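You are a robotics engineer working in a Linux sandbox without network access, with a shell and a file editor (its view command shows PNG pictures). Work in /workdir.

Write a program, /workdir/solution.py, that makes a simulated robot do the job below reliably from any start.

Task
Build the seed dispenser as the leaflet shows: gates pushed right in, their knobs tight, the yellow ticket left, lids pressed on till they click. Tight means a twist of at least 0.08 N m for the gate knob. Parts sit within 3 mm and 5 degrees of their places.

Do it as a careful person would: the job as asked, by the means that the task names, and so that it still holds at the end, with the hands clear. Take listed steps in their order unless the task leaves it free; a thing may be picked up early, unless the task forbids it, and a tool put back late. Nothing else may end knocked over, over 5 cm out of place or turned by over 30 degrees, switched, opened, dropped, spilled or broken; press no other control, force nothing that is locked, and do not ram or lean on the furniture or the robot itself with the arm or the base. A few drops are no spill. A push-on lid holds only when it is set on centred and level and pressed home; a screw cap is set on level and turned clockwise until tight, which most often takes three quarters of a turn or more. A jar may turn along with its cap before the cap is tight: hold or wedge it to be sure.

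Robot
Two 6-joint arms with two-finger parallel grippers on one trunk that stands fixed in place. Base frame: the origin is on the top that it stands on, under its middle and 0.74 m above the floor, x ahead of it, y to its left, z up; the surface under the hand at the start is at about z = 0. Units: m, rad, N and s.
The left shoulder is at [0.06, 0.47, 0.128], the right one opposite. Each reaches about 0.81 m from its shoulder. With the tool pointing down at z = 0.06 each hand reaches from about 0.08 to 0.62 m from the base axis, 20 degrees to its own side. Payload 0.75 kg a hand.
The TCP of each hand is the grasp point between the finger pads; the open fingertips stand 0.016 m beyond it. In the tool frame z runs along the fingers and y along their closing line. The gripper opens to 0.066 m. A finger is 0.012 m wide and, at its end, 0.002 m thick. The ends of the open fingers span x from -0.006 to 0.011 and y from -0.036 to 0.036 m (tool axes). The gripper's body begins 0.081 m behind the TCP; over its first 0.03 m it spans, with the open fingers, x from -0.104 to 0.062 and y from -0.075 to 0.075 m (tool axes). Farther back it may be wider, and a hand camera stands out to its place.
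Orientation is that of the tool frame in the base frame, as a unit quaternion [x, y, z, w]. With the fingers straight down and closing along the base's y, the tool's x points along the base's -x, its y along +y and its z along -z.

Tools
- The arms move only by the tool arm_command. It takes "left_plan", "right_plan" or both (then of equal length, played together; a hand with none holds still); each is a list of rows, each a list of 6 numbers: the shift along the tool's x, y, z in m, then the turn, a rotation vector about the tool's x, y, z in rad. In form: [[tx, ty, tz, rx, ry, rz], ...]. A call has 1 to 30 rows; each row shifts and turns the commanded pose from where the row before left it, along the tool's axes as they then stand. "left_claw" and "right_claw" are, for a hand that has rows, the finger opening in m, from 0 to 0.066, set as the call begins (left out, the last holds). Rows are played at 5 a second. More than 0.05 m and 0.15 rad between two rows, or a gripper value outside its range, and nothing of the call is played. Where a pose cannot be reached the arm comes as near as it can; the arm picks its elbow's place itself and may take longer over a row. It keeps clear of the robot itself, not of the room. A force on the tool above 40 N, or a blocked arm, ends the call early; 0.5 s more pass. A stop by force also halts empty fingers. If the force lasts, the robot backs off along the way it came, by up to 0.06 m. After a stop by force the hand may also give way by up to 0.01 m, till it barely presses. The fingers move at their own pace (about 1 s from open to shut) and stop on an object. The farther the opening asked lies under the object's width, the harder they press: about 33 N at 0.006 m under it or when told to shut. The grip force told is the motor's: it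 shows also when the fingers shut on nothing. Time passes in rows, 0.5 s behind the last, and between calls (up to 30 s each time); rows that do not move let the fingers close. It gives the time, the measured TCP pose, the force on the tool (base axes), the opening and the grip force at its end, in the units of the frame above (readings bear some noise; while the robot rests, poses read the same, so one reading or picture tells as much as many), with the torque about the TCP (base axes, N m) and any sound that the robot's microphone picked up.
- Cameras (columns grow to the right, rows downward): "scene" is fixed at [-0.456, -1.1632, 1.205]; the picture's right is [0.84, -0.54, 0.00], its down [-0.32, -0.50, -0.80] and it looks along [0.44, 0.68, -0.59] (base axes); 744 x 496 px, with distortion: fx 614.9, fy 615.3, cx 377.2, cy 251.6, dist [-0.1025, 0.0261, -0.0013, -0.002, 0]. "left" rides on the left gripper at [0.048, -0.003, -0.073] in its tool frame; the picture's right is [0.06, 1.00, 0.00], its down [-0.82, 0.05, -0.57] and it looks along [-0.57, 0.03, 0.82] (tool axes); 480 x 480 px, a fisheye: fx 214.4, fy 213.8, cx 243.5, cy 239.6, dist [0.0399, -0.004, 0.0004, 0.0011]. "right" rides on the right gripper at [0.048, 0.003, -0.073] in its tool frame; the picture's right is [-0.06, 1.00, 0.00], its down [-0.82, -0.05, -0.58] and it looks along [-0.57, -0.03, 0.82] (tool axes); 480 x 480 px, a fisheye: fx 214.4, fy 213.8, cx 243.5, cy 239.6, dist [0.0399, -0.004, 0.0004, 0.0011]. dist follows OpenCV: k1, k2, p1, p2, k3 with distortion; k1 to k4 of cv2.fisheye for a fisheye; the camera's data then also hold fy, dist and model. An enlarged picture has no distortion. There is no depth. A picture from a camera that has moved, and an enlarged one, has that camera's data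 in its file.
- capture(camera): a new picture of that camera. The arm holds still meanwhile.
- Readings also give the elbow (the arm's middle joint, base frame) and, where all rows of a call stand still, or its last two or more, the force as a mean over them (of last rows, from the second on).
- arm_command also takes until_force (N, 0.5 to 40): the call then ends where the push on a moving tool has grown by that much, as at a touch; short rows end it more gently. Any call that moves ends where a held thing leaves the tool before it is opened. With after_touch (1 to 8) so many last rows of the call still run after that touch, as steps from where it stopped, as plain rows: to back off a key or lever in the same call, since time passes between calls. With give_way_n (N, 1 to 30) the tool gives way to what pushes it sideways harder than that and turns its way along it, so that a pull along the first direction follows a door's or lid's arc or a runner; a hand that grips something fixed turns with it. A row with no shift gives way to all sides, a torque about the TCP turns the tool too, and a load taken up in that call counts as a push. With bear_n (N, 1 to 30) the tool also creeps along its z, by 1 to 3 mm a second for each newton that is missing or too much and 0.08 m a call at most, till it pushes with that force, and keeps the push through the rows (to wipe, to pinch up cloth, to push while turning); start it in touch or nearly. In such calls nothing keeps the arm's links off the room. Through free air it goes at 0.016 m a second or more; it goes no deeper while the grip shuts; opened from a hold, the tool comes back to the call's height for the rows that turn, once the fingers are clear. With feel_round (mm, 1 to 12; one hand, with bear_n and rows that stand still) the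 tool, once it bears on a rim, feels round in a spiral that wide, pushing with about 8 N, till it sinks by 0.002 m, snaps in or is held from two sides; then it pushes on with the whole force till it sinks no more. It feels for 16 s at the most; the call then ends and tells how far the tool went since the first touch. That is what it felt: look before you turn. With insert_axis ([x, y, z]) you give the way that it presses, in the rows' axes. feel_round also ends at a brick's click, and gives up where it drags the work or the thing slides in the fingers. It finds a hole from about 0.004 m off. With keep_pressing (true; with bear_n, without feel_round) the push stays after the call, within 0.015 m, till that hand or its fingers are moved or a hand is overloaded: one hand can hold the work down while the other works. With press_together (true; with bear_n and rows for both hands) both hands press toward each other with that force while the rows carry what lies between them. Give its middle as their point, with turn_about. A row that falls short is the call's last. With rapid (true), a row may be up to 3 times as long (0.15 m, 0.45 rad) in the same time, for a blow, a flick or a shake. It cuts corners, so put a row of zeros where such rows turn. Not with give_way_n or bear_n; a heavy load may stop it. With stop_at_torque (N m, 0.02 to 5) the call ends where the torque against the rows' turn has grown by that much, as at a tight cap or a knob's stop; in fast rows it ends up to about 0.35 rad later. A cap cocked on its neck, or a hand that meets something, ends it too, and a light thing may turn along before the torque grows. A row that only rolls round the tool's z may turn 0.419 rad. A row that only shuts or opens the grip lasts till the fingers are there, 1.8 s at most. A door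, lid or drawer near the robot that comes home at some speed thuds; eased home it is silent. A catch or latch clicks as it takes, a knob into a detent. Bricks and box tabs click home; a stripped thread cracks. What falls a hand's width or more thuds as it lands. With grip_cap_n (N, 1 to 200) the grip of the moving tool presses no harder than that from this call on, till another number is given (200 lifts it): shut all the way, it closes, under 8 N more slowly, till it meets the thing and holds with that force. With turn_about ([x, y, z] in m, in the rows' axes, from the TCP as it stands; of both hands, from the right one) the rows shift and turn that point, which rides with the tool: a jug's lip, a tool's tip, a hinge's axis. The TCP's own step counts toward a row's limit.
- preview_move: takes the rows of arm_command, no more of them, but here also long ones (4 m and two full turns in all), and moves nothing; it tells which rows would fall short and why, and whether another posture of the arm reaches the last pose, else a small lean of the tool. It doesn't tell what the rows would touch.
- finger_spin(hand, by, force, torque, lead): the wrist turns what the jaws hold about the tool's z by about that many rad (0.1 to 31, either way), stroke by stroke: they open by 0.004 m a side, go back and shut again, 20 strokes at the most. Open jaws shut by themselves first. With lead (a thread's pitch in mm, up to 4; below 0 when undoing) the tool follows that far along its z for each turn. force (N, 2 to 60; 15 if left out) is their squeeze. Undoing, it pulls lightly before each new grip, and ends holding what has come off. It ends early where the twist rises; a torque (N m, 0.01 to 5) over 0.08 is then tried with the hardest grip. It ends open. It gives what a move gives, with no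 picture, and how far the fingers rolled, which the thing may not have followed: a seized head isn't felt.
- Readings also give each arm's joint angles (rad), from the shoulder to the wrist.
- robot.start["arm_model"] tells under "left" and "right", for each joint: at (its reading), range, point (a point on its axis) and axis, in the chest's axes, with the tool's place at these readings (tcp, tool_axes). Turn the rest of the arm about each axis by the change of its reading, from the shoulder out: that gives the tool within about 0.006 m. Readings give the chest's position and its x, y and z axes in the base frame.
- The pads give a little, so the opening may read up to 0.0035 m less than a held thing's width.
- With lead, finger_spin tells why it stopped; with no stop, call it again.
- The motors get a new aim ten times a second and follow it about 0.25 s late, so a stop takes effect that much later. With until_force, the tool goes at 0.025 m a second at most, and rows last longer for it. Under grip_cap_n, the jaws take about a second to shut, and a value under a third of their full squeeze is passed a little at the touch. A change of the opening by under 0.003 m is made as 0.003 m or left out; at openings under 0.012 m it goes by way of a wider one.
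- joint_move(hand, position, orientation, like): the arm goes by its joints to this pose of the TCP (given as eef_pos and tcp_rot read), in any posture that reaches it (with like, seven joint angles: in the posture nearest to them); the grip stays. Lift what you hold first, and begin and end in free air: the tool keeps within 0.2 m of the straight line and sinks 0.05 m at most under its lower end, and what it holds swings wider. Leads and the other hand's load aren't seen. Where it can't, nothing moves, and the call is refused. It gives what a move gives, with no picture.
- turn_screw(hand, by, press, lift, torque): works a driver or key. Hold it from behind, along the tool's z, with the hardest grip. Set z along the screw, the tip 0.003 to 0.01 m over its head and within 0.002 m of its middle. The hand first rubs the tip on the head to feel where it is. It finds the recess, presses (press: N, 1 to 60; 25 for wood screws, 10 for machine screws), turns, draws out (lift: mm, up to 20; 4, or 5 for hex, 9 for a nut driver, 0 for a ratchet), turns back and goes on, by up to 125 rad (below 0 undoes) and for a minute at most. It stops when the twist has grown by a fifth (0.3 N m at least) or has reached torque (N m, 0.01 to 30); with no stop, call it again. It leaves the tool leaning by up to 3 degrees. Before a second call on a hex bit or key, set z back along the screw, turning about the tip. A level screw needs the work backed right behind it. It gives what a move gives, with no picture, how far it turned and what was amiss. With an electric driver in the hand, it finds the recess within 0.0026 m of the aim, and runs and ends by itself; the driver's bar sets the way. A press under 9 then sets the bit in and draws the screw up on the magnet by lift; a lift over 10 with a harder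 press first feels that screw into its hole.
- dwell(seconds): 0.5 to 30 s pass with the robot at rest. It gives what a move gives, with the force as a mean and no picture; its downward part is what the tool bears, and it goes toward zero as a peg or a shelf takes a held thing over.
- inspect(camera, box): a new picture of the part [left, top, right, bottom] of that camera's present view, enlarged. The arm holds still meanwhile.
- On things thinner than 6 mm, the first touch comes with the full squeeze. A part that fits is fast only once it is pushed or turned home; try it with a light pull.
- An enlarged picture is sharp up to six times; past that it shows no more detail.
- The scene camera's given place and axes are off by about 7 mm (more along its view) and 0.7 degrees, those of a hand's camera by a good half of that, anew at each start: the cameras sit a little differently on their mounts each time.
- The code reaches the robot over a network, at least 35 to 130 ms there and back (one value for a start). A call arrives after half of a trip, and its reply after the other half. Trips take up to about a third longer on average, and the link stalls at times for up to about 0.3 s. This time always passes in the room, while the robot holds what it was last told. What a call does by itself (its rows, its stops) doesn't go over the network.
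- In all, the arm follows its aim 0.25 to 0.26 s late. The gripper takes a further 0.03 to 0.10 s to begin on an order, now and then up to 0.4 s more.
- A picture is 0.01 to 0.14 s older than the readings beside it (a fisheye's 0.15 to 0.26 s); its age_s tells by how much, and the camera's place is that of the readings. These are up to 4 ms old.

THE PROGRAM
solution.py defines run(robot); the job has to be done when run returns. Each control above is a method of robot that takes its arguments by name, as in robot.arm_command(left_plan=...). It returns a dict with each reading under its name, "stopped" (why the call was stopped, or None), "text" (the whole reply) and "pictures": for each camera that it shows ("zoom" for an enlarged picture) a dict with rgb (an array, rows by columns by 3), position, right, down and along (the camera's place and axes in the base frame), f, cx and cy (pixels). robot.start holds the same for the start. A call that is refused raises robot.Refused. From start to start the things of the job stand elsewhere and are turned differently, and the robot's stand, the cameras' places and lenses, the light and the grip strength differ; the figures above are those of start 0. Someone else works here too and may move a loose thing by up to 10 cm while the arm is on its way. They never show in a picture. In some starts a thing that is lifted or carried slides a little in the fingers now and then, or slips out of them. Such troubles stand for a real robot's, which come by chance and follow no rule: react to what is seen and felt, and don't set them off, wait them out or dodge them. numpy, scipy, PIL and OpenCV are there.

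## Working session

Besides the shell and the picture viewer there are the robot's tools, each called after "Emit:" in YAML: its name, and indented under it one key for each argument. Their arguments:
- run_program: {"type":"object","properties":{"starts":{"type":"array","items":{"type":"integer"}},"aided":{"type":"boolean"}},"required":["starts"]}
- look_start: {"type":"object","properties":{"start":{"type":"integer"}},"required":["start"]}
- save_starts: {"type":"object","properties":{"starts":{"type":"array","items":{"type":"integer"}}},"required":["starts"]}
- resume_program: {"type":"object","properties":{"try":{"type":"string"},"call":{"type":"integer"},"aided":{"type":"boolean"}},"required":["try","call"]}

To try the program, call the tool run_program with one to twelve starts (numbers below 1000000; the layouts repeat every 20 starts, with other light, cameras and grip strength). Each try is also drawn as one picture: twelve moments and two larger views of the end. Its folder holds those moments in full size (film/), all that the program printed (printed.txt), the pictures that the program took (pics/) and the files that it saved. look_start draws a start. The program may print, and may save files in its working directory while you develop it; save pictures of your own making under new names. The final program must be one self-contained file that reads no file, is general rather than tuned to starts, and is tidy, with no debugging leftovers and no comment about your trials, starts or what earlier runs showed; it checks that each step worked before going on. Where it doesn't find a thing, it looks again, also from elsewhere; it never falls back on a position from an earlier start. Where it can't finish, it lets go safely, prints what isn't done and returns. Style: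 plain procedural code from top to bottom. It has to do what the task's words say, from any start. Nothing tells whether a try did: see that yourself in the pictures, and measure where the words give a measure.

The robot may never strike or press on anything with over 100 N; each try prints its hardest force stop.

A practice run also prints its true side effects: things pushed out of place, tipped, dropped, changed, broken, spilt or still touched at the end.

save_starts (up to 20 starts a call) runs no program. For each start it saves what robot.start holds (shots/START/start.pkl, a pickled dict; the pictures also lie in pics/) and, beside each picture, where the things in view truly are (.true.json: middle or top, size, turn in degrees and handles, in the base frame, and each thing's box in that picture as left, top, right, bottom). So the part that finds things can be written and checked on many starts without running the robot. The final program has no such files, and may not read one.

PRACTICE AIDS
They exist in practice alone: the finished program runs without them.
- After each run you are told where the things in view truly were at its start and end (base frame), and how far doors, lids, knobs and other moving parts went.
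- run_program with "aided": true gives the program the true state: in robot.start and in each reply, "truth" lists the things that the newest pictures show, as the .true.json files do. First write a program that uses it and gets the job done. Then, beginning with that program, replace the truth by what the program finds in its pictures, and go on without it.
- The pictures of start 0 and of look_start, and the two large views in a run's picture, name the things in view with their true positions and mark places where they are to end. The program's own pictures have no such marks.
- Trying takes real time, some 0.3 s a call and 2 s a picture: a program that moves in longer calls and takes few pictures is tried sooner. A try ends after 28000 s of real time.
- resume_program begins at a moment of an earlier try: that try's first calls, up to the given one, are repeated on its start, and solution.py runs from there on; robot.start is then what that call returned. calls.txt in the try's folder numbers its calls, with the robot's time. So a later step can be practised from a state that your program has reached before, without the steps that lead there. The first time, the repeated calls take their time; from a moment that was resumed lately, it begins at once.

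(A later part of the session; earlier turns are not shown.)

```bash
cd /workdir; cat src/k_fit.py src/m_main.py dev/z_dev.py
```

```text
# ---------------------------------------------------------------- fitting a held part into its seat

STIFFNESS, JOINT_STIFFNESS = 1000.0, np.array([150, 220, 320, 90, 110, 25])
THREAD, PITCH, TIGHT = 0.0068, 0.001, 0.2


def play_of(name):
    """How far a mounted part may lie from the middle of its seat."""
    return spread((2.5, 0.4, 0.3), (0.3, 0.3, 0.8)) if kind_of(name) == "gate" else spread(0.4, 0.4)


def shown_share(eye, model, T, bodies):
    points = carry(T, some_points(model))
    clear = ~hidden(some_points(model), carry(inv(T), eye), model["opaque"])
    count = clear.sum()
    for other, U in in_the_way(eye, model, T, bodies):
        clear &= ~hidden(carry(inv(U), points), carry(inv(U), eye), other["opaque"])
    return clear.sum() / max(1, count)


def watch(hand, name, seat):
    """Takes the idle hand to where its camera shows a part go into its seat."""
    worker, model = other_hand(hand), MODELS[kind_of(name)]
    working = [reach_for(worker, tool_for(name, seat, d)) for d in (seat.depth + 0.005, 0.02)]
    busy = [body for q in working for body in hand_bodies(true_tool(worker, q), 0.066) + link_bodies(worker, q)]
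    obstacles = obstacles_for(hand, extra=busy)
    T = short_of(seat, seat.depth)
    target = carry(T, middle_of(model) * [1, 1, 0.5])
    choices = []
    for yaw in range(0, 121, 15):
        for tilt in (40, 55, 70, 85):
            for distance in (0.18, 0.24, 0.3):
                tool = pointing(*target, yaw_of(T) + (yaw if hand == "right" else -yaw), tilt) @ pose(-0.045, 0, 0.073 - distance)
                q = joints_to(hand, tool)
                if q is not None and q[2] > 0.6:
                    choices.append((abs(yaw - 50) / 150 + abs(tilt - 62) / 150 + distance, q, tool))
    usable = []
    for cost, q, tool in choices:
        if arm_clearance(hand, q, obstacles, 0.066, 0.03) > 0.024:
            eye = carry(tool, state.value[hand + " camera"][:3, 3])
            cost -= shown_share(eye, model, T, thing_bodies([name]) + busy[:3])
            cost -= shown_share(eye, MODELS[kind_of(seat.holder)], where(seat.holder), thing_bodies([name, seat.holder]))
            usable.append((cost, q, tool))
    for _, q, tool in sorted(usable, key=lambda c: c[0])[:6]:
        if find_path(hand, q) is not None:
            return travel(hand, tool, claw=0.066)


def look_at_joint(name, seat):
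    """Looks at a part and its seat with both cameras. Tells whether the part was seen."""
    built = [thing for thing in with_contents("foot") if thing != name]
    near = [seat.holder] + [thing for thing in with_contents(seat.holder) if thing not in (name, seat.holder)]
    views = [photograph(hand, outline_of([name] + near)) for hand in HANDS if not state.parked[hand]]
    if not any([sense(view, body) for view in views for body in ([built] if seat.holder == "foot" else [built, near])]):
        raise Trouble("the dispenser is not where it was", "foot")
    return sense_together(views, name)


def tip_of(name, seat):
    """The middle of the end of a held part that goes in first, in the tool frame."""
    return carry(state.value[name], np.where(seat.out < 0, MODELS[kind_of(name)]["high"], 0))


def line_up(hand, name, seat):
    """Brings a held part's tip to just before the mouth of its seat, by the pictures."""
    loosen("foot", NUDGED)
    if seat.holder != "foot":
        loosen(seat.holder, play_of(seat.holder))
    loosen(name, about_pinch(name, SLIDING))
    if not look_at_joint(name, seat):
        raise Trouble("the %s doesn't show in the hand" % kind_of(name))
    if not can_mount(name, seat):
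        raise Trouble("the %s has slid in the fingers" % kind_of(name))
    glide(hand, raised(tool_for(name, seat, seat.depth + 0.013), seat.steps[0, 1]), 0.006)
    nudge(hand, raised(tool_for(name, seat, seat.depth + 0.009), seat.steps[0, 1]), tip_of(name, seat))
    look_at_joint(name, seat)


def advance(hand, name, seat, distance, aside=(0, 0, 0)):
    """A short move to that far from the seat, but never back."""
    distance = min(distance, offset_from(name, seat)[0])
    nudge(hand, short_of(seat, distance) @ pose(*aside) @ inv(state.value[name]), tip_of(name, seat))


def press(hand, seat, force):
    """Pushes toward a seat till the hand has fallen as far behind its command as that force takes."""
    way = -where(seat.holder)[:3, :3] @ seat.out
    start, sent = where(hand)[:3, 3], 0.0
    for step in range(6):
        missing = force / STIFFNESS - sent + (where(hand)[:3, 3] - start) @ way
        if missing < 0.0008:
            break
        send(hand, [joints_for(hand, pose(*way * missing) @ tool_at(hand, state.aim[hand]))], 0.003, rest=1)
        sent += missing


def roll(hand, angle, step, **limit):
    """Turns the tool about its own axis, clockwise for a positive angle. Tells whether a limit stopped it."""
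    for part in np.diff(np.linspace(0, angle, 1 + int(np.ceil(abs(angle) / step / 30)))):
        count = int(np.ceil(abs(part) / step))
        note(state.robot.arm_command(**{hand + "_plan": [[0, 0, 0, 0, 0, part / count]] * count}, **limit))
        state.aim[hand] = state.aim[hand] + np.eye(6)[5] * MIRROR[hand] * part
        if state.reply["stopped"]:
            lose_aim(hand)
            if "torque" not in state.reply["stopped"]:
                raise Trouble("the %s arm was stopped: %s" % (hand, state.reply["stopped"]))
            return True
    return False


def room_to_roll(hand, way):
    """How far the wrist can still turn clockwise (way 1) or back (way -1)."""
    return way * 2.7 - MIRROR[hand][5] * state.aim[hand][5]


def feels_tight(hand):
    """Twists a little further, step by step, till the knob resists with well over the torque that is asked."""
    for step in range(10):
        roll(hand, 0.025, 0.025)
        if -np.dot(state.reply[hand + "_moment"], where(hand)[:3, 2]) > TIGHT:
            return True
    return False


def centre_on(hand, name):
    centred = where(hand).copy()
    centred[:3, 3] = (where(name) @ state.grip[hand].tool)[:3, 3]
    steer(hand, centred, within=1.5, tries=2)


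def screw_on(hand, name, seat):
    """Turns a knob that sits on its stud, stroke by stroke, till it is tight."""
    park(other_hand(hand))
    height = min(THREAD, offset_from(name, seat)[0])
    advance(hand, name, seat, height - 0.003)
    for stroke in range(12):
        angle = room_to_roll(hand, 1)
        tight = roll(hand, angle, 0.3 if height > 0.003 else 0.1, stop_at_torque=0.1) and feels_tight(hand)
        height = 0 if tight else max(0, height - PITCH * angle / (2 * np.pi))
        believe(name, seat.holder, raised(seat.pose, height), spread(0.7, 0.8))
        if tight or stroke == 0:
            relax(hand)
        if tight:
            return
        set_claw(hand, 0.048)
        centre_on(hand, name)
        roll(hand, room_to_roll(hand, -1), 0.4)
        centre_on(hand, name)
        set_claw(hand, 0.0)
        if not fills_grip(hand, state.grip[hand]):
            raise Trouble("the knob has left the fingers")
    raise Trouble("the knob doesn't get tight")


def click_on(hand, name, seat):
    """Presses a lid harder and harder till it clicks."""
    glide(hand, tool_for(name, seat, 0), 0.003)
    brace = -2.5 * jacobian(hand, state.q[hand])[2] / JOINT_STIFFNESS
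    for step in range(16):
        clicked = state.clicked
        send(hand, [state.aim[hand] + brace], 0.003, rest=1)
        if clicked or state.reply[hand + "_force"][2] > 35:
            break
    if not state.clicked:
        relax(hand)
        raise Trouble("the lid doesn't click")


def lead_in(hand, name, seat):
    """Carries a held part to its seat and leads its tip in."""
    travel(hand, raised(tool_for(name, seat, seat.approach), seat.steps[0, 1]))
    if seat.approach > seat.depth + 0.03:
        look_at_joint(name, seat)
        steer(hand, tool_for(name, seat, seat.approach - 0.005), within=2)
        glide(hand, tool_for(name, seat, seat.depth + 0.027), 0.008)
    watch(other_hand(hand), name, seat)
    for attempt in range(4):
        line_up(hand, name, seat)
        for before, high in seat.steps:
            advance(hand, name, seat, seat.depth + before, (0, 0, high))
        if not has_entered(name, seat):
            advance(hand, name, seat, seat.depth + seat.steps[-1, 0])
        if not has_entered(name, seat):
            relax(hand)
            look_at_joint(name, seat)
        if has_entered(name, seat):
            return
        glide(hand, tool_for(name, seat, seat.depth + 0.02), 0.006, rest=2)
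    raise Trouble("the %s won't go in" % kind_of(name))


def sits_right(name, seat, spare=0.0):
    """Whether a part is in its seat, with none of its corners standing proud."""
    corners = corners_of(MODELS[kind_of(name)])
    proud = ((carry(inv(short_of(seat, 0)) @ where(name), corners) - corners) @ seat.out).max()
    limit = {"gate": 0.002, "pan": 0.0025}.get(kind_of(name), 0.003)
    return proud < limit + spare and np.linalg.norm(offset_from(name, seat)[1]) < 0.003 + spare


def drive_home(hand, name, seat):
    """Takes a part that has entered its seat the rest of the way."""
    if kind_of(name) == "knob":
        screw_on(hand, name, seat)
        slot = seat_for("gate", seat.side)
        press(hand, slot, slot.force)
        relax(hand)
        believe(seat.holder, slot.holder, slot.pose, play_of(seat.holder))
    elif kind_of(name) == "lid":
        click_on(hand, name, seat)
        relax(hand)
    else:
        glide(hand, tool_for(name, seat, seat.drop), 0.004)
        press(hand, seat, seat.force)
        relax(hand)
        look_at_joint(name, seat)
        if not sits_right(name, seat, 0.0015 + 1.3 * seat.drop):
            raise Trouble("the %s is stuck on its way in" % kind_of(name))


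def install(hand, name, seat):
    """Puts a held part into its seat, lets go of it, and looks whether it stays there."""
    if not has_entered(name, seat):
        lead_in(hand, name, seat)
    drive_home(hand, name, seat)
    believe(name, seat.holder, seat.pose, spread(0.7, 0.8))
    state.mounted[seat.kind, seat.side] = name
    withdraw(hand)
    right = look_at_joint(name, seat) and sits_right(name, seat)
    if seat.kind == "knob":
        right = right and sits_right(seat.holder, seat_for("gate", seat.side))
    if not right and seat.kind != "lid":
        del state.mounted[seat.kind, seat.side]
        raise Trouble("the %s is not in its place" % seat.kind)
    believe(name, seat.holder, seat.pose, play_of(name))


# ---------------------------------------------------------------- the job

def back_off(hand):
    """Draws an empty hand back from whatever it was at."""
    if opening_of(hand) < 0.06:
        set_claw(hand, max(opening_of(hand) + 0.012, state.grip[hand].opening if hand in state.grip else 0))
    for T in (backed(where(hand), 0.04), raised(where(hand), 0.04)):
        if joints_to(hand, T) is not None:
            return glide(hand, T, 0.009)


def recover(seat=None):
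    """Finds out what the hands still hold, and where the things are that have gone astray."""
    for hand in HANDS:
        regain_aim(hand)
        send(hand, [state.aim[hand]], rest=3)
        for name in held_in(hand):
            if fills_grip(hand, state.grip[hand]):
                loosen(name, about_pinch(name, SLIDING))
            elif seat and is_near(name, seat):
                believe(name, seat.holder, seat.pose, spread(2, 2))
            else:
                believe(name, None, level(where(name)), ON_TABLE)
                state.astray.add(name)
        if not held_in(hand) and not state.parked[hand]:
            back_off(hand)
    for name in sorted(state.astray):
        find([name], level(where(name)), 90)
        state.astray.remove(name)


def mount(seat):
    """One step of the leaflet."""
    if (seat.kind, seat.side) not in state.mounted:
        names = [name for name in state.things if kind_of(name) == seat.kind and name not in state.mounted.values()]
        if seat.kind == "ticket":
            names = [state.tickets[seat.side]]
        install("left", fetch(names, seat), seat)


def persist(step, *seat):
    """Does a step, and tries it again after each trouble. Tells whether it got done."""
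    state.clicked = False
    for attempt in range(7):
        try:
            if attempt:
                recover(*seat)
            step(*seat)
            return True
        except (Trouble, state.robot.Refused, np.linalg.LinAlgError) as trouble:
            print("Trouble: %s." % trouble.args[0])
            state.astray.update(trouble.args[1:] if isinstance(trouble, Trouble) else ())
    return False


def leave(seat=None):
    """Sets down what the hands still hold and takes them clear."""
    for name in held_in("left") + held_in("right"):
        if seat:
            draw_out(name, seat)
        set_aside(name)
    for hand in HANDS:
        park(hand)


def run(robot):
    start_beliefs(robot)
    seat = None
    if persist(survey):
        for kind, side in LEAFLET:
            seat = seat_for(kind, side)
            if not persist(mount, seat):
                break
    state.astray.clear()
    persist(leave, seat)
    for kind, side in LEAFLET:
        part = {1: "left ", -1: "right ", 0: ""}[side] + kind
        if (kind, side) not in state.mounted:
            print("Not done: the %s." % part)
        elif state.mounted[kind, side] in state.doubts:
            print("The %s may not sit right." % part)
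    print("%d of %d parts are mounted." % (len(state.mounted) - 1, len(LEAFLET)))
# ================================================================ dev instrumentation
import time, pickle, os, traceback
from PIL import Image
np.set_printoptions(precision=2,suppress=True,linewidth=200)
DEV=SimpleNamespace(calls=0,shots=[],t0=time.time(),cpu0=time.process_time(),moves=[],n=0,verbose=False)
U6=np.array([1e3,1e3,1e3,1/DEG,1/DEG,1/DEG])
class Counted:
    def __init__(s,r): s.r=r; s.start=r.start; s.Refused=r.Refused
    def __getattr__(s,k):
        f=getattr(s.r,k)
        def g(**a):
            DEV.calls+=1; r=f(**a)
            if k!='inspect':
                extra=[l for l in r['text'].split('\n') if not l.startswith(('clock','left_','right_','chest','left joints','right joints','truth'))]
                if extra: log('   >',k,' | '.join(extra)[:400])
            return r
        return g
import builtins
def log(*a):
    with open('log.txt','a') as f: builtins.print('[%d %.0fs]'%(DEV.calls,state.reply['clock'] if hasattr(state,'reply') else 0),*a,file=f)
def print(*a): log('PRINT',*a);builtins.print('[%d]'%DEV.calls,*a,flush=True)
def show(T): return np.r_[T[:3,3]*1e3,Rotation.from_matrix(T[:3,:3]).as_euler('ZYX',degrees=True)[::-1]]
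def draw(view,model,T,label,prior=None):
    im=(255*(view['rgb']/255.)**.75).astype(np.uint8)[::-1,::-1].copy()
    C=where(view['hand']+' camera') if 'eye0' not in view else view['eye0']
    for P,col in ((prior,(0,255,255)),(T,(255,0,0))):
        if P is None: continue
        s=sight(view,model,inv(C)@P)
        for x,y in np.round(479-s['uv']).astype(int)[::1 if P is T else 4]: im[y,x]=col
    cv2.putText(im,label,(3,14),0,.45,(255,0,255),1)
    DEV.n+=1;os.makedirs('ov',exist_ok=True);Image.fromarray(im).save('ov/%04d_%d.jpg'%(DEV.n,DEV.calls),quality=92)
_accept=accept
def accept(view,name,found,floor,centre):
    d=untwist(inv(where(name))@found['pose']);sd=np.sqrt(np.diag(relative(name,view['hand']+' camera')[1]))
    log('  accept #%d'%DEV.n,view['hand'][0],name,'m=%.2f n=%d'%(found['match'],found['count']),'d',(d*U6).round(1),'sd',(sd*U6).round(1))
    _accept(view,name,found,floor,centre)
_sense=sense
def sense(view,names,*a,**k):
    DEV.last=None;m=_sense(view,names,*a,**k)
    if not m: log('  NO MATCH #%d'%DEV.n,view['hand'][0],names[:2],DEV.last)
    return m
_fit_in=fit_in
def fit_in(view,model,T,cov,blockers,start=None):
    f=_fit_in(view,model,T,cov,blockers,start)
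    DEV.last=(round(f['match'],2),f['count'])
    if not getattr(DEV,'quiet',0) and start is not T: draw(view,model,f['pose'],'%d %s m=%.2f n=%d'%(DEV.n+1,view['hand'],f['match'],f['count']),T)
    return f
_guesses=guesses
def guesses(view,model,*a):
    DEV.quiet=1;r=_guesses(view,model,*a);DEV.quiet=0
    log('  guesses',['%.2f/%.1f@%d,%d,%d'%(f['match'],f['share'],*show(f['pose'])[[0,1,5]]) for f in r])
    if r: draw(view,model,r[0]['pose'],'%d sweep %.2f'%(DEV.n+1,r[0]['match']))
    return r
_send=send
def send(hand,path,*a,**k):
    q0=state.q[hand];_send(hand,path,*a,**k)
    if DEV.verbose and hand=='left' and DEV.verbose[0] in state.parent:
        s=DEV.verbose
        if state.parent[s[0]]==hand and not getattr(DEV,'screw',0): o=offset_from(*s);log('    mv go %.1f aside %s turn %s F %s M %s e %s op %.1f'%(o[0]*1e3,(o[1]*1e3).round(1),(o[2]/DEG).round(1),state.reply[hand+'_force'],state.reply[hand+'_moment'],((state.aim[hand]-state.q[hand])/DEG).round(1),opening_of(hand)*1e3))
    DEV.moves.append((DEV.calls,hand,q0,state.q[hand],state.aim[hand],state.reply[hand+'_force'],state.reply[hand+'_moment']))
def report():
    for n in state.slot:
        if n=='probe': continue
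        v=state.value[n];sd=np.sqrt(np.diag(state.cov)[state.slot[n]])
        if v.ndim==1: print('  ',n.ljust(14),v/DEG,sd/DEG)
        else: print('  ',n.ljust(14),str(state.parent[n]).ljust(9),show(v).round(1),(sd*U6).round(1))
def checkpoint(tag):
    os.makedirs('ck',exist_ok=True)
    pickle.dump({k:v for k,v in vars(state).items() if k!='robot'},open('ck/%d.pkl'%DEV.calls,'wb'))
    log('CHECKPOINT',tag,'call',DEV.calls,'real %.0f cpu %.0f'%(time.time()-DEV.t0,time.process_time()-DEV.cpu0))
def restore(robot,path):
    vars(state).update(pickle.load(open(path,'rb')));state.robot=robot
    for k,v in dict(way={h:np.zeros(6) for h in HANDS},droop={h:np.zeros(6) for h in HANDS},furniture=[(POLE,np.eye(4))],astray=set(),unsure=set(),clicked=False,grip={},doubts=[],tickets={1:'ticket 1',-1:'ticket 2'}).items(): vars(state).setdefault(k,v)
    state.furniture[0]=(POLE,np.eye(4))
    if not state.mounted: state.mounted={('foot',0):'foot'}
    for (k,s),n in state.mounted.items():
        if k in('bracket','spout'): state.value[n]=seat_for(k,s).pose
    for h in HANDS:
        for n in held_in(h): loosen(n,spread(1.5,1.5))
    DEV.calls=int(os.path.basename(path)[:-4]);note(robot.start)
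def finish():
    pickle.dump(DEV.moves,open('moves.pkl','wb'));print('END mounted',len(state.mounted)-1,'real %.0f cpu %.0f'%(time.time()-DEV.t0,time.process_time()-DEV.cpu0))
def wrap(fname,before=None,after=None):
    f=globals()[fname]
    def g(*a,**k):
        if before: before(*a,**k)
        r=f(*a,**k)
        if after: after(r,*a,**k)
        return r
    globals()[fname]=g
def gdesc(g):
    T=g.tool@inv(PINCH);return 'grip %s yaw %d tilt %d'%((T[:3,3]*1e3).round(),round(np.degrees(np.arctan2(T[1,1],T[0,1]))-90+180)%360-180,round(np.degrees(np.arccos(-T[2,2]))))
def osum(name,seat):
    o=offset_from(name,seat);return 'go %.1f aside %s turn %s'%(o[0]*1e3,(o[1]*1e3).round(1),(o[2]/DEG).round(1))
wrap('grasp',lambda h,n,g,t:log('GRASP',h,n,gdesc(g),show(where(n)).round()),lambda r,h,n,g,t:log('  opening %.1f'%(opening_of(h)*1e3),'grip',state.reply[h+'_gripper_force']))
wrap('check_held',None,lambda r,h,n:log('  in hand',show(PINCH@state.value[n]@state.grip[h].tool@inv(PINCH)).round(1)))
wrap('put_down',lambda h,n,T:log('PUT',h,n,show(T).round()))
def _inst(h,n,s): DEV.verbose=(n,s);checkpoint('holding '+n)
wrap('install',_inst)
wrap('look_at_joint',None,lambda r,n,s:log('  LOOK',n,r,osum(n,s)))
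wrap('has_entered',None,lambda r,n,s:log('ENTER',n,r,osum(n,s)) if is_near(n,s) else 0)
wrap('mount',lambda s:log('STEP',s.kind,s.side),lambda r,s:checkpoint('done %s %d'%(s.kind,s.side)))
wrap('survey',None,lambda r:(log('TICKETS',state.tickets),checkpoint('survey')))
wrap('sits_right',None,lambda r,n,s,*a:log('  SITS',n,r,a,'proud %.1f'%(1e3*((carry(inv(short_of(s,0))@where(n),corners_of(MODELS[kind_of(n)]))-corners_of(MODELS[kind_of(n)]))@s.out).max()),osum(n,s)))
def _scr(*a): DEV.screw=1
def _scr2(*a): DEV.screw=0
wrap('screw_on',_scr,_scr2)
wrap('roll',None,lambda r,h,a,s,**k:log('    roll %.2f'%a,r,osum(*DEV.verbose),'Mz',state.reply[h+'_moment'][2]) if a>0 else 0)
def _ph(v,*a,**k):
    os.makedirs('ph',exist_ok=True)
    pickle.dump(({k:v for k,v in vars(state).items() if k not in('robot','reply')},{k:x for k,x in state.reply.items() if k!='pictures'},{k:x for k,x in v.items() if k not in('tone',)}),open('ph/%d.pkl'%DEV.calls,'wb'))
wrap('photograph',None,_ph)
def _bel(n,p,v,c):
    if n in state.things and state.parent.get(n)==p and p is not None and getattr(DEV,'tog',0): log('  SHIFTED',n,(untwist(inv(state.value[n])@v)*U6).round(1))
wrap('believe',_bel)
def _t1(*a): DEV.tog=1
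def _t0(*a): DEV.tog=0
wrap('sense_together',_t1,_t0)
wrap('recover',lambda *a:(log('RECOVER',{h:(held_in(h),opening_of(h)) for h in HANDS},state.astray),checkpoint('trouble')))
wrap('search',None,lambda r,n,a,*k:log('SEARCH',n,show(a)[[0,1,5]].round(),'left',r))
_run,_start_beliefs,_survey=run,start_beliefs,survey
def steps(robot,ck,last=99):
    robot=Counted(robot)
    globals()['LEAFLET']=LEAFLET[:last] if isinstance(last,int) else last
    if ck:
        globals()['start_beliefs']=lambda r:restore(r,ck)
        globals()['survey']=lambda:recover() if getattr(DEV,'rec',0) else None
    try: _run(robot)
    except Exception as e: log(traceback.format_exc());print('ENDED BY',repr(e))
    finish()
```

```bash
cd /workdir; cat src/d_edge.py; ls; ls runs | tail -30; du -sh runs; df -h /workdir | tail -1
```

```text
# ---------------------------------------------------------------- fitting models to pictures

def project(view, points):
    return points[..., :2] / points[..., 2:] * view["f"] + [view["cx"], view["cy"]]


def prepare(picture):
    """Adds the picture's tones, stretched in the shadows, and the grain of their slopes."""
    view = dict(picture)
    view["tone"] = cv2.GaussianBlur(np.log(picture["rgb"].astype(np.float32) + 40), (0, 0), 0.7)
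    slope = np.linalg.norm(view["tone"][:, 2:] - view["tone"][:, :-2], axis=2) / 2
    view["grain"] = max(0.003, float(np.median(slope)))
    return view


def sight(view, model, T, blockers=(), margin=3):
    """The model's visible crease points at the pose T (camera frame), with their picture normals and
    how far they move along these for a small motion of the model."""
    X = carry(T, model["points"])
    X[:, 2] = X[:, 2].clip(0.005)
    uv = project(view, X)
    size = view["rgb"].shape[1::-1]
    index = np.flatnonzero((X[:, 2] > 0.01) & (uv > margin).all(1) & (uv < np.subtract(size, margin + 1)).all(1))
    index = index[~hidden(model["points"][index], inv(T)[:3, 3], model["opaque"])]
    for other, U in blockers:
        back = inv(U)
        index = index[~hidden(carry(back, X[index]), back[:3, 3], other["opaque"])]
    X, uv = X[index], uv[index]
    way = model["tangents"][index] @ T[:3, :3].T
    flat = way[:, :2] - X[:, :2] / X[:, 2:] * way[:, 2:]
    length = np.linalg.norm(flat, axis=1) + 1e-9
    normal = np.c_[-flat[:, 1], flat[:, 0]] / length[:, None]
    pull = np.c_[normal, -(normal * X[:, :2]).sum(1) / X[:, 2]] * (view["f"] / X[:, 2:]) @ T[:3, :3]
    return {"index": index, "uv": uv, "normal": normal, "weight": length.clip(0, 1),
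            "J": np.c_[pull, np.cross(model["points"][index], pull)]}


def edges_along(view, uv, normal, reach):
    """For each point, the strength (0 to 1) and exact offset of the picture's edges along its normal."""
    steps = np.arange(-reach - 2, reach + 3, dtype=np.float32)
    side = np.c_[normal[:, 1], -normal[:, 0]]
    slopes = []
    for aside in (-3, -1.5, 0, 1.5, 3):
        at = (uv + aside * side)[:, None, :] + steps[None, :, None] * normal[:, None, :]
        line = cv2.remap(view["tone"], at.astype(np.float32), None, cv2.INTER_LINEAR, borderMode=cv2.BORDER_REPLICATE)
        slopes.append((line[:, 2:] - line[:, :-2]) / 2)
    slope = np.linalg.norm(sum(slopes), axis=2) / 5
    uneven = np.linalg.norm(slopes[0] + slopes[1] - slopes[3] - slopes[4], axis=2) / 4
    before, here, after = slope[:, :-2], slope[:, 1:-1], slope[:, 2:]
    clean = (here - uneven[:, 1:-1] - 0.5 * view["grain"]).clip(0)
    strength = np.where((here > before) & (here >= after), clean ** 2 / (clean ** 2 + (3 * view["grain"]) ** 2), 0)
    strength *= 0.6 + 0.4 * here / (here + 0.1)
    if "unexplained" in view:
        at = uv[:, None, :] + steps[None, 2:-2, None] * normal[:, None, :]
        strength *= cv2.remap(view["unexplained"], at.astype(np.float32), None, cv2.INTER_LINEAR)
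    offset = steps[2:-2] + (0.5 * (after - before) / np.maximum(2 * here - before - after, 1e-6)).clip(-0.5, 0.5)
    return strength, offset


def gather(views, model, T, blockers):
    """sight() for several views, whose entry 'eye' is the camera's pose in the frame of T."""
    return [sight(v, model, inv(v["eye"]) @ T, [(m, inv(v["eye"]) @ U) for m, U in blockers]) for v in views]


def measure(views, seen, reach):
    found = [edges_along(v, s["uv"], s["normal"], reach) for v, s in zip(views, seen) if len(s["uv"])]
    weight = np.concatenate([s["weight"] for s in seen])
    return np.vstack([f[0] for f in found]) * weight[:, None], np.vstack([f[1] for f in found]), weight


def attraction(strength, offset, width):
    """For each place along a point's normal: how well the best edge nearby suits, and where it is."""
    span = int(2.5 * width) + 1
    size = strength.shape[1]
    padded = np.pad(strength, ((0, 0), (span, span)))
    where = np.pad(offset, ((0, 0), (span, span)))
    best, power, target = np.zeros_like(strength), np.zeros_like(strength), np.zeros_like(offset)
    for k in range(2 * span + 1):
        value = padded[:, k:k + size] * np.float32(np.exp(-0.5 * ((k - span) / width) ** 2))
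        better = value > best
        best = np.where(better, value, best)
        power = np.where(better, padded[:, k:k + size], power)
        target = np.where(better, where[:, k:k + size], target)
    return power, target


def settle(A, strength, offset, z, widths, keep, centre=0):
    """Moves many guesses z (whitened pose changes) to their nearest fits; the best come first."""
    rows = np.arange(len(A))
    reach = strength.shape[1] // 2
    outer = (A[:, :, None] * A[:, None, :]).reshape(len(A), -1)
    share = min(1.0, 60 / len(A))
    for width, count in zip(widths, keep):
        power, target = attraction(strength, offset, width)
        for step in range(5):
            s = z @ A.T
            cell = np.rint(s + reach).astype(int).clip(0, 2 * reach)
            aim = target[rows, cell]
            w = power[rows, cell] * np.exp(-0.5 * ((aim - s) / width) ** 2) * share
            score = w.sum(1) - 0.25 * ((z + centre) ** 2).sum(1)
            if step in (0, 4):
                order = np.argsort(-score)[:count]
                z, w, aim, score = z[order], w[order], aim[order], score[order]
            if step < 4:
                w = w / width ** 2
                H = (w @ outer).reshape(len(z), A.shape[1], -1) + np.eye(A.shape[1])
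                z = np.linalg.solve(H, ((w * aim) @ A - centre)[:, :, None])[:, :, 0]
    return z, score, H[0]


def polish(views, model, T, prior, root, blockers):
    """The nearest fit to T, its covariance, and how much of the model it finds in the pictures."""
    for widths in ((2.0, 1.2), (1.0, 0.7)):
        seen = gather(views, model, T, blockers)
        J = np.vstack([s["J"] for s in seen])
        if len(J) < 12:
            return {"pose": T, "cov": root @ root.T, "match": 0.0, "score": 0.0, "count": len(J)}
        strength, offset, weight = measure(views, seen, 6)
        centre = np.linalg.solve(root, untwist(inv(prior) @ T))
        z, score, H = settle(J @ root, strength, offset, np.zeros((1, 6)), widths, (1, 1), centre)
        T = T @ twist(root @ z[0])
    near = (strength * np.exp(-0.5 * (offset - (J @ root @ z[0])[:, None]) ** 2)).max(1)
    match = near.sum() / weight.sum()
    return {"pose": T, "cov": root @ np.linalg.inv(H) @ root.T, "match": match, "count": len(J),
            "score": 60 * match - 0.25 * ((centre + z[0]) ** 2).sum()}


def fit(views, model, prior, cov, blockers=()):
    """The model's pose that suits the pictures best, near a prior pose with the covariance cov (model axes)."""
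    root = np.linalg.cholesky(cov + 1e-12 * np.eye(6))
    seen = gather(views, model, prior, blockers)
    total = sum(len(s["uv"]) for s in seen)
    if total < 12:
        return {"pose": prior, "cov": cov, "match": 0.0, "score": 0.0, "count": total}
    dice = np.random.default_rng(0)
    for s in seen:
        chosen = dice.random(len(s["uv"])) < 400 / total
        s.update({key: value[chosen] for key, value in s.items()})
    A = np.vstack([s["J"] for s in seen]) @ root
    blur = np.percentile(np.linalg.norm(A, axis=1), 80)
    strength, offset, _ = measure(views, seen, int(np.clip(3 * blur, 6, 90)))
    width = float(np.clip(blur / 5, 1.5, 5))
    z = dice.normal(size=(5000 if blur > 4 else 300, 6)) * 1.2
    z[0] = 0
    z = settle(A.astype(np.float32), strength, offset, z.astype(np.float32), (width, 0.6 * width + 0.4, 1.2), (300, 100, 60))[0]
    starts = []
    for guess in z:
        if len(starts) < 3 and all(np.sqrt(np.mean((A @ (guess - other)) ** 2)) > 1.5 for other in starts):
            starts.append(guess)
    fits = [polish(views, model, prior @ twist(root @ guess), prior, root, blockers) for guess in starts]
    return max(fits, key=lambda f: f["score"])


def edge_maps(view, cell):
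    """For eight directions, how near each place of the picture lies to an edge that runs that way.
    The maps are coarser than the picture by the factor cell."""
    shrink = max(1.0, cell / 2.5)
    tone = view["tone"]
    if shrink > 1:
        tone = cv2.resize(tone, None, fx=1 / shrink, fy=1 / shrink, interpolation=cv2.INTER_AREA)
    gx, gy = cv2.Sobel(tone, cv2.CV_32F, 1, 0, scale=0.125), cv2.Sobel(tone, cv2.CV_32F, 0, 1, scale=0.125)
    xx, yy, xy = [cv2.GaussianBlur(p.sum(2), (0, 0), 0.8) for p in (gx * gx, gy * gy, gx * gy)]
    power = np.hypot(xx - yy, 2 * xy)
    angle = 0.5 * np.arctan2(2 * xy, xx - yy)
    strength = power / (power + max(0.025, 4 * view["grain"]) ** 2)
    if "unexplained" in view:
        strength *= cv2.resize(view["unexplained"], strength.shape[::-1], interpolation=cv2.INTER_AREA)
    radius = cell / shrink
    disc = cv2.getStructuringElement(cv2.MORPH_ELLIPSE, (2 * int(0.5 * radius + 0.5) + 1,) * 2)
    maps = []
    for k in range(8):
        near = cv2.dilate(strength * np.cos(angle - k * np.pi / 8) ** 16, disc)
        near = cv2.GaussianBlur(near, (0, 0), 0.6 * radius) - 0.6 * cv2.GaussianBlur(near, (0, 0), 4 * radius)
        maps.append(np.pad(near[1:-1, 1:-1], 1))
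    return np.array(maps), shrink


def sweep(view, model, around, reach, turn, step):
    """Yields likely poses of a model, the best first, that is shifted by up to reach (along x and y) and
    turned by up to turn degrees from the pose around, staying on its level."""
    back = inv(view["eye"])
    depth = max(0.05, carry(back, around[:3, 3])[2])
    maps, shrink = edge_maps(view, step * view["f"] / depth)
    rows, columns = maps.shape[1:]
    grid = np.stack(np.meshgrid(*[np.arange(-r, r + step / 2, step) for r in np.ones(2) * reach]), -1)
    shifts = (grid.reshape(-1, 2) @ back[:3, :2].T).astype(np.float32)
    radius = np.percentile(np.linalg.norm(model["points"][:, :2], axis=1), 80)
    count = int(np.ceil(turn * DEG * radius / (1.3 * step)))
    found = []
    wide = dict(view, f=1.0, cx=50.0, cy=50.0, rgb=np.empty((100, 100, 0)))
    for yaw in np.linspace(-turn, turn, 2 * count + 1):
        T = pose(*around[:3, 3]) @ pose(yaw=yaw) @ pose(*-around[:3, 3]) @ around
        seen = sight(wide, model, back @ T)
        usable = np.flatnonzero(seen["weight"] > 0.4)
        if len(usable) < 8:
            continue
        chosen = usable[np.linspace(0, len(usable) - 1, min(len(usable), 130)).astype(int)]
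        layer = np.rint(np.arctan2(seen["normal"][chosen, 1], seen["normal"][chosen, 0]) * 8 / np.pi).astype(int) % 8
        X = carry(back @ T, model["points"][seen["index"][chosen]]).astype(np.float32)
        scale = np.float32(view["f"] / shrink) / (X[:, 2:] + shifts[:, 2]).clip(0.01)
        u = ((X[:, :1] + shifts[:, 0]) * scale + np.float32((view["cx"] + 0.5) / shrink)).clip(0, columns - 1)
        v = ((X[:, 1:2] + shifts[:, 1]) * scale + np.float32((view["cy"] + 0.5) / shrink)).clip(0, rows - 1)
        cells = (layer[:, None].astype(np.int32) * rows + v.astype(np.int32)) * columns + u.astype(np.int32)
        score = maps.ravel()[cells].mean(0).reshape(grid.shape[:2])
        for i, j in np.argwhere((score == cv2.dilate(score, np.ones((5, 5)))) & (score > 0.4 * score.max())):
            found.append((score[i, j], pose(*grid[i, j]) @ T))
    best = []
    for score, T in sorted(found, key=lambda f: -f[0])[:600]:
        if all(np.linalg.norm(untwist(inv(T) @ other) * [1, 1, 1, radius, radius, radius]) > 3 * step for other in best):
            best.append(T)
            yield T


__pycache__
dev
pics
runs
shots
solution.py
src
start0
028_start1
029_start11
029_start2
029_start3
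029_start6
030_start0
030_start10
030_start11
030_start12
030_start2
030_start3
030_start4
030_start5
030_start6
030_start7
030_start8
030_start9
031_start4
032_start13
032_start14
032_start15
032_start16
032_start17
032_start18
032_start19
032_start20
032_start21
032_start23
032_start24
032_start31
11G	runs
/dev/vda        252G   13G   70G  15% /
```

```bash
cd /workdir; ls /tmp/w; cat /tmp/w/t1.py; cat /tmp/w/mv.py; cat dev/ph.py dev/x1.py dev/ov.sh dev/sub.py dev/stats.py
```

```text
e1.py
e2.py
e3.py
e4.py
e5.py
h1.py
l.txt
log.txt
mv.py
o1.txt
o2.txt
ov
t1.py
t2.py
t3.py
import sys;sys.path.insert(0,'/workdir/dev')
from ph import *
import time
for run,c,name in (('030_start6',748,'hopper 1'),('030_start6',750,'hopper 1'),('030_start9',119,'panel 1'),('030_start9',122,'panel 1')):
    v=ph(run,c);kind=S.kind_of(name);around=S.level(S.where(name));S.anchor(v,[name]);v=S.without_known(v,[name])
    cov=S.spread((3,3,2),(.5,.5,3))
    for rest in S.lying_poses(kind):
        t=time.time();m=S.merge([(S.MODELS[kind],rest)])
        S.overlaps=lambda *a:False
        g=S.guesses(v,m,around,0.14,180,cov+S.spread((0,0,4),(5,5,0)),[name])
        print(run,c,[(round(f['match'],2),f['count'],S.show(f['pose']).round().tolist()) for f in g[:3]],round(time.time()-t,1))
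import sys;sys.path.insert(0,'/workdir/dev')
from ph import *
np.set_printoptions(precision=1,suppress=True,linewidth=200)
run=sys.argv[1];a,b=int(sys.argv[2]),int(sys.argv[3])
for c,h,q0,q,aim,F,M in pickle.load(open('/workdir/runs/%s/moves.pkl'%run,'rb')):
    if a<=c<=b: print(c,h,S.tool_at(h,q)[:3,3]*1e3,'aim',S.tool_at(h,aim)[:3,3]*1e3,'q',q/S.DEG,F)
import sys,pickle,glob
sys.path.insert(0,'/workdir');sys.path.insert(0,'/workdir/dev')
import numpy as np
import solution as S
def ph(run,call):
    if isinstance(run,int): run='%03d_*'%run
    st,rep,v=pickle.load(open(glob.glob('/workdir/runs/%s/ph/%d.pkl'%(run,call))[0],'rb'))
    vars(S.state).update(st);S.state.reply=rep;S.refresh()
    return S.prepare(v)
def ob(run,call,name):
    v=ph(run,call);return [v,S.inv(S.where(v['hand']+' camera'))@S.where(name)]
import sys;sys.path.insert(0,'/workdir/dev')
from ph import *
from PIL import Image
ims=[]
for a in sys.argv[1:]:
    run,c=a.split(':');v=ph(run,int(c));ims.append((255*(v['rgb']/255)**.8).astype(np.uint8)[::-1,::-1])
while len(ims)%4 and len(ims)>4: ims.append(ims[0]*0)
Image.fromarray(np.vstack([np.hstack(ims[i:i+4]) for i in range(0,len(ims),4)])).save('/tmp/a.png')
#!/bin/bash
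# ov.sh run cols scale n1 n2 ...
r=$(ls -d /workdir/runs/$1*|head -1); c=$2; s=$3; shift 3; rm -f /tmp/a.png
python /workdir/dev/mont.py /tmp/a.png $c $s $(for n in "$@"; do ls $r/ov/$(printf %04d $n)_*; done)
def sub(f,a,b):
    f='/workdir/src/'+f if not f.startswith('/') else f
    s=open(f).read();assert s.count(a)==1,(f,s.count(a),a);open(f,'w').write(s.replace(a,b))
def between(f,a,b,new):
    p='/workdir/src/'+f;s=open(p).read();i=s.index(a);j=s.index(b,i) if b else len(s);open(p,'w').write(s[:i]+new+s[j:])
import re,sys,glob,numpy as np,collections
np.set_printoptions(precision=1,suppress=True,linewidth=200)
fin=collections.defaultdict(list);unseen=collections.Counter();ent=collections.defaultdict(list);shift=[];pre=collections.defaultdict(list)
for d in sum([glob.glob('/workdir/runs/%s_start*'%r) for r in sys.argv[1:]],[]):
    L=open(d+'/log.txt').read().split('\n');last=None;lastmv=None
    for i,l in enumerate(L):
        m=re.search(r'LOOK (\w+).* (True|False) go (\S+) aside \[(.*?)\] turn \[(.*?)\]',l)
        if m:
            last=m
            if m.group(2)=='False': unseen[m.group(1)]+=1
        m2=re.search(r'mv go (\S+)',l)
        if m2: lastmv=float(m2.group(1))
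        if 'CHECKPOINT done' in l or 'not in its place' in l:
            fin[last.group(1)].append([float(last.group(3)),np.linalg.norm(np.array(last.group(4).split(),float)),np.linalg.norm(np.array(last.group(5).split(),float)),last.group(2)=='True',lastmv])
        m=re.search(r'ENTER (\w+).* (True|False)',l)
        if m and 'ENTER' not in L[i-1]: ent[m.group(1)].append(m.group(2)=='True')
        if 'SHIFTED' in l: shift.append(d.split('/')[-1]+l)
for k,v in fin.items():
    v=np.array(v);print(k.ljust(8),len(v),'go',np.percentile(v[:,0],[0,10,50,90,100]),'aside',np.percentile(v[:,1],[50,90,100]),'turn',np.percentile(v[:,2],[50,90,100]),'seen',int(v[:,3].sum()),'unseen any',unseen[k],'enter %d/%d'%(sum(ent[k]),len(ent[k])),'held go',np.percentile(v[:,4],[0,50,90,100]))
print('\n'.join(shift))
```

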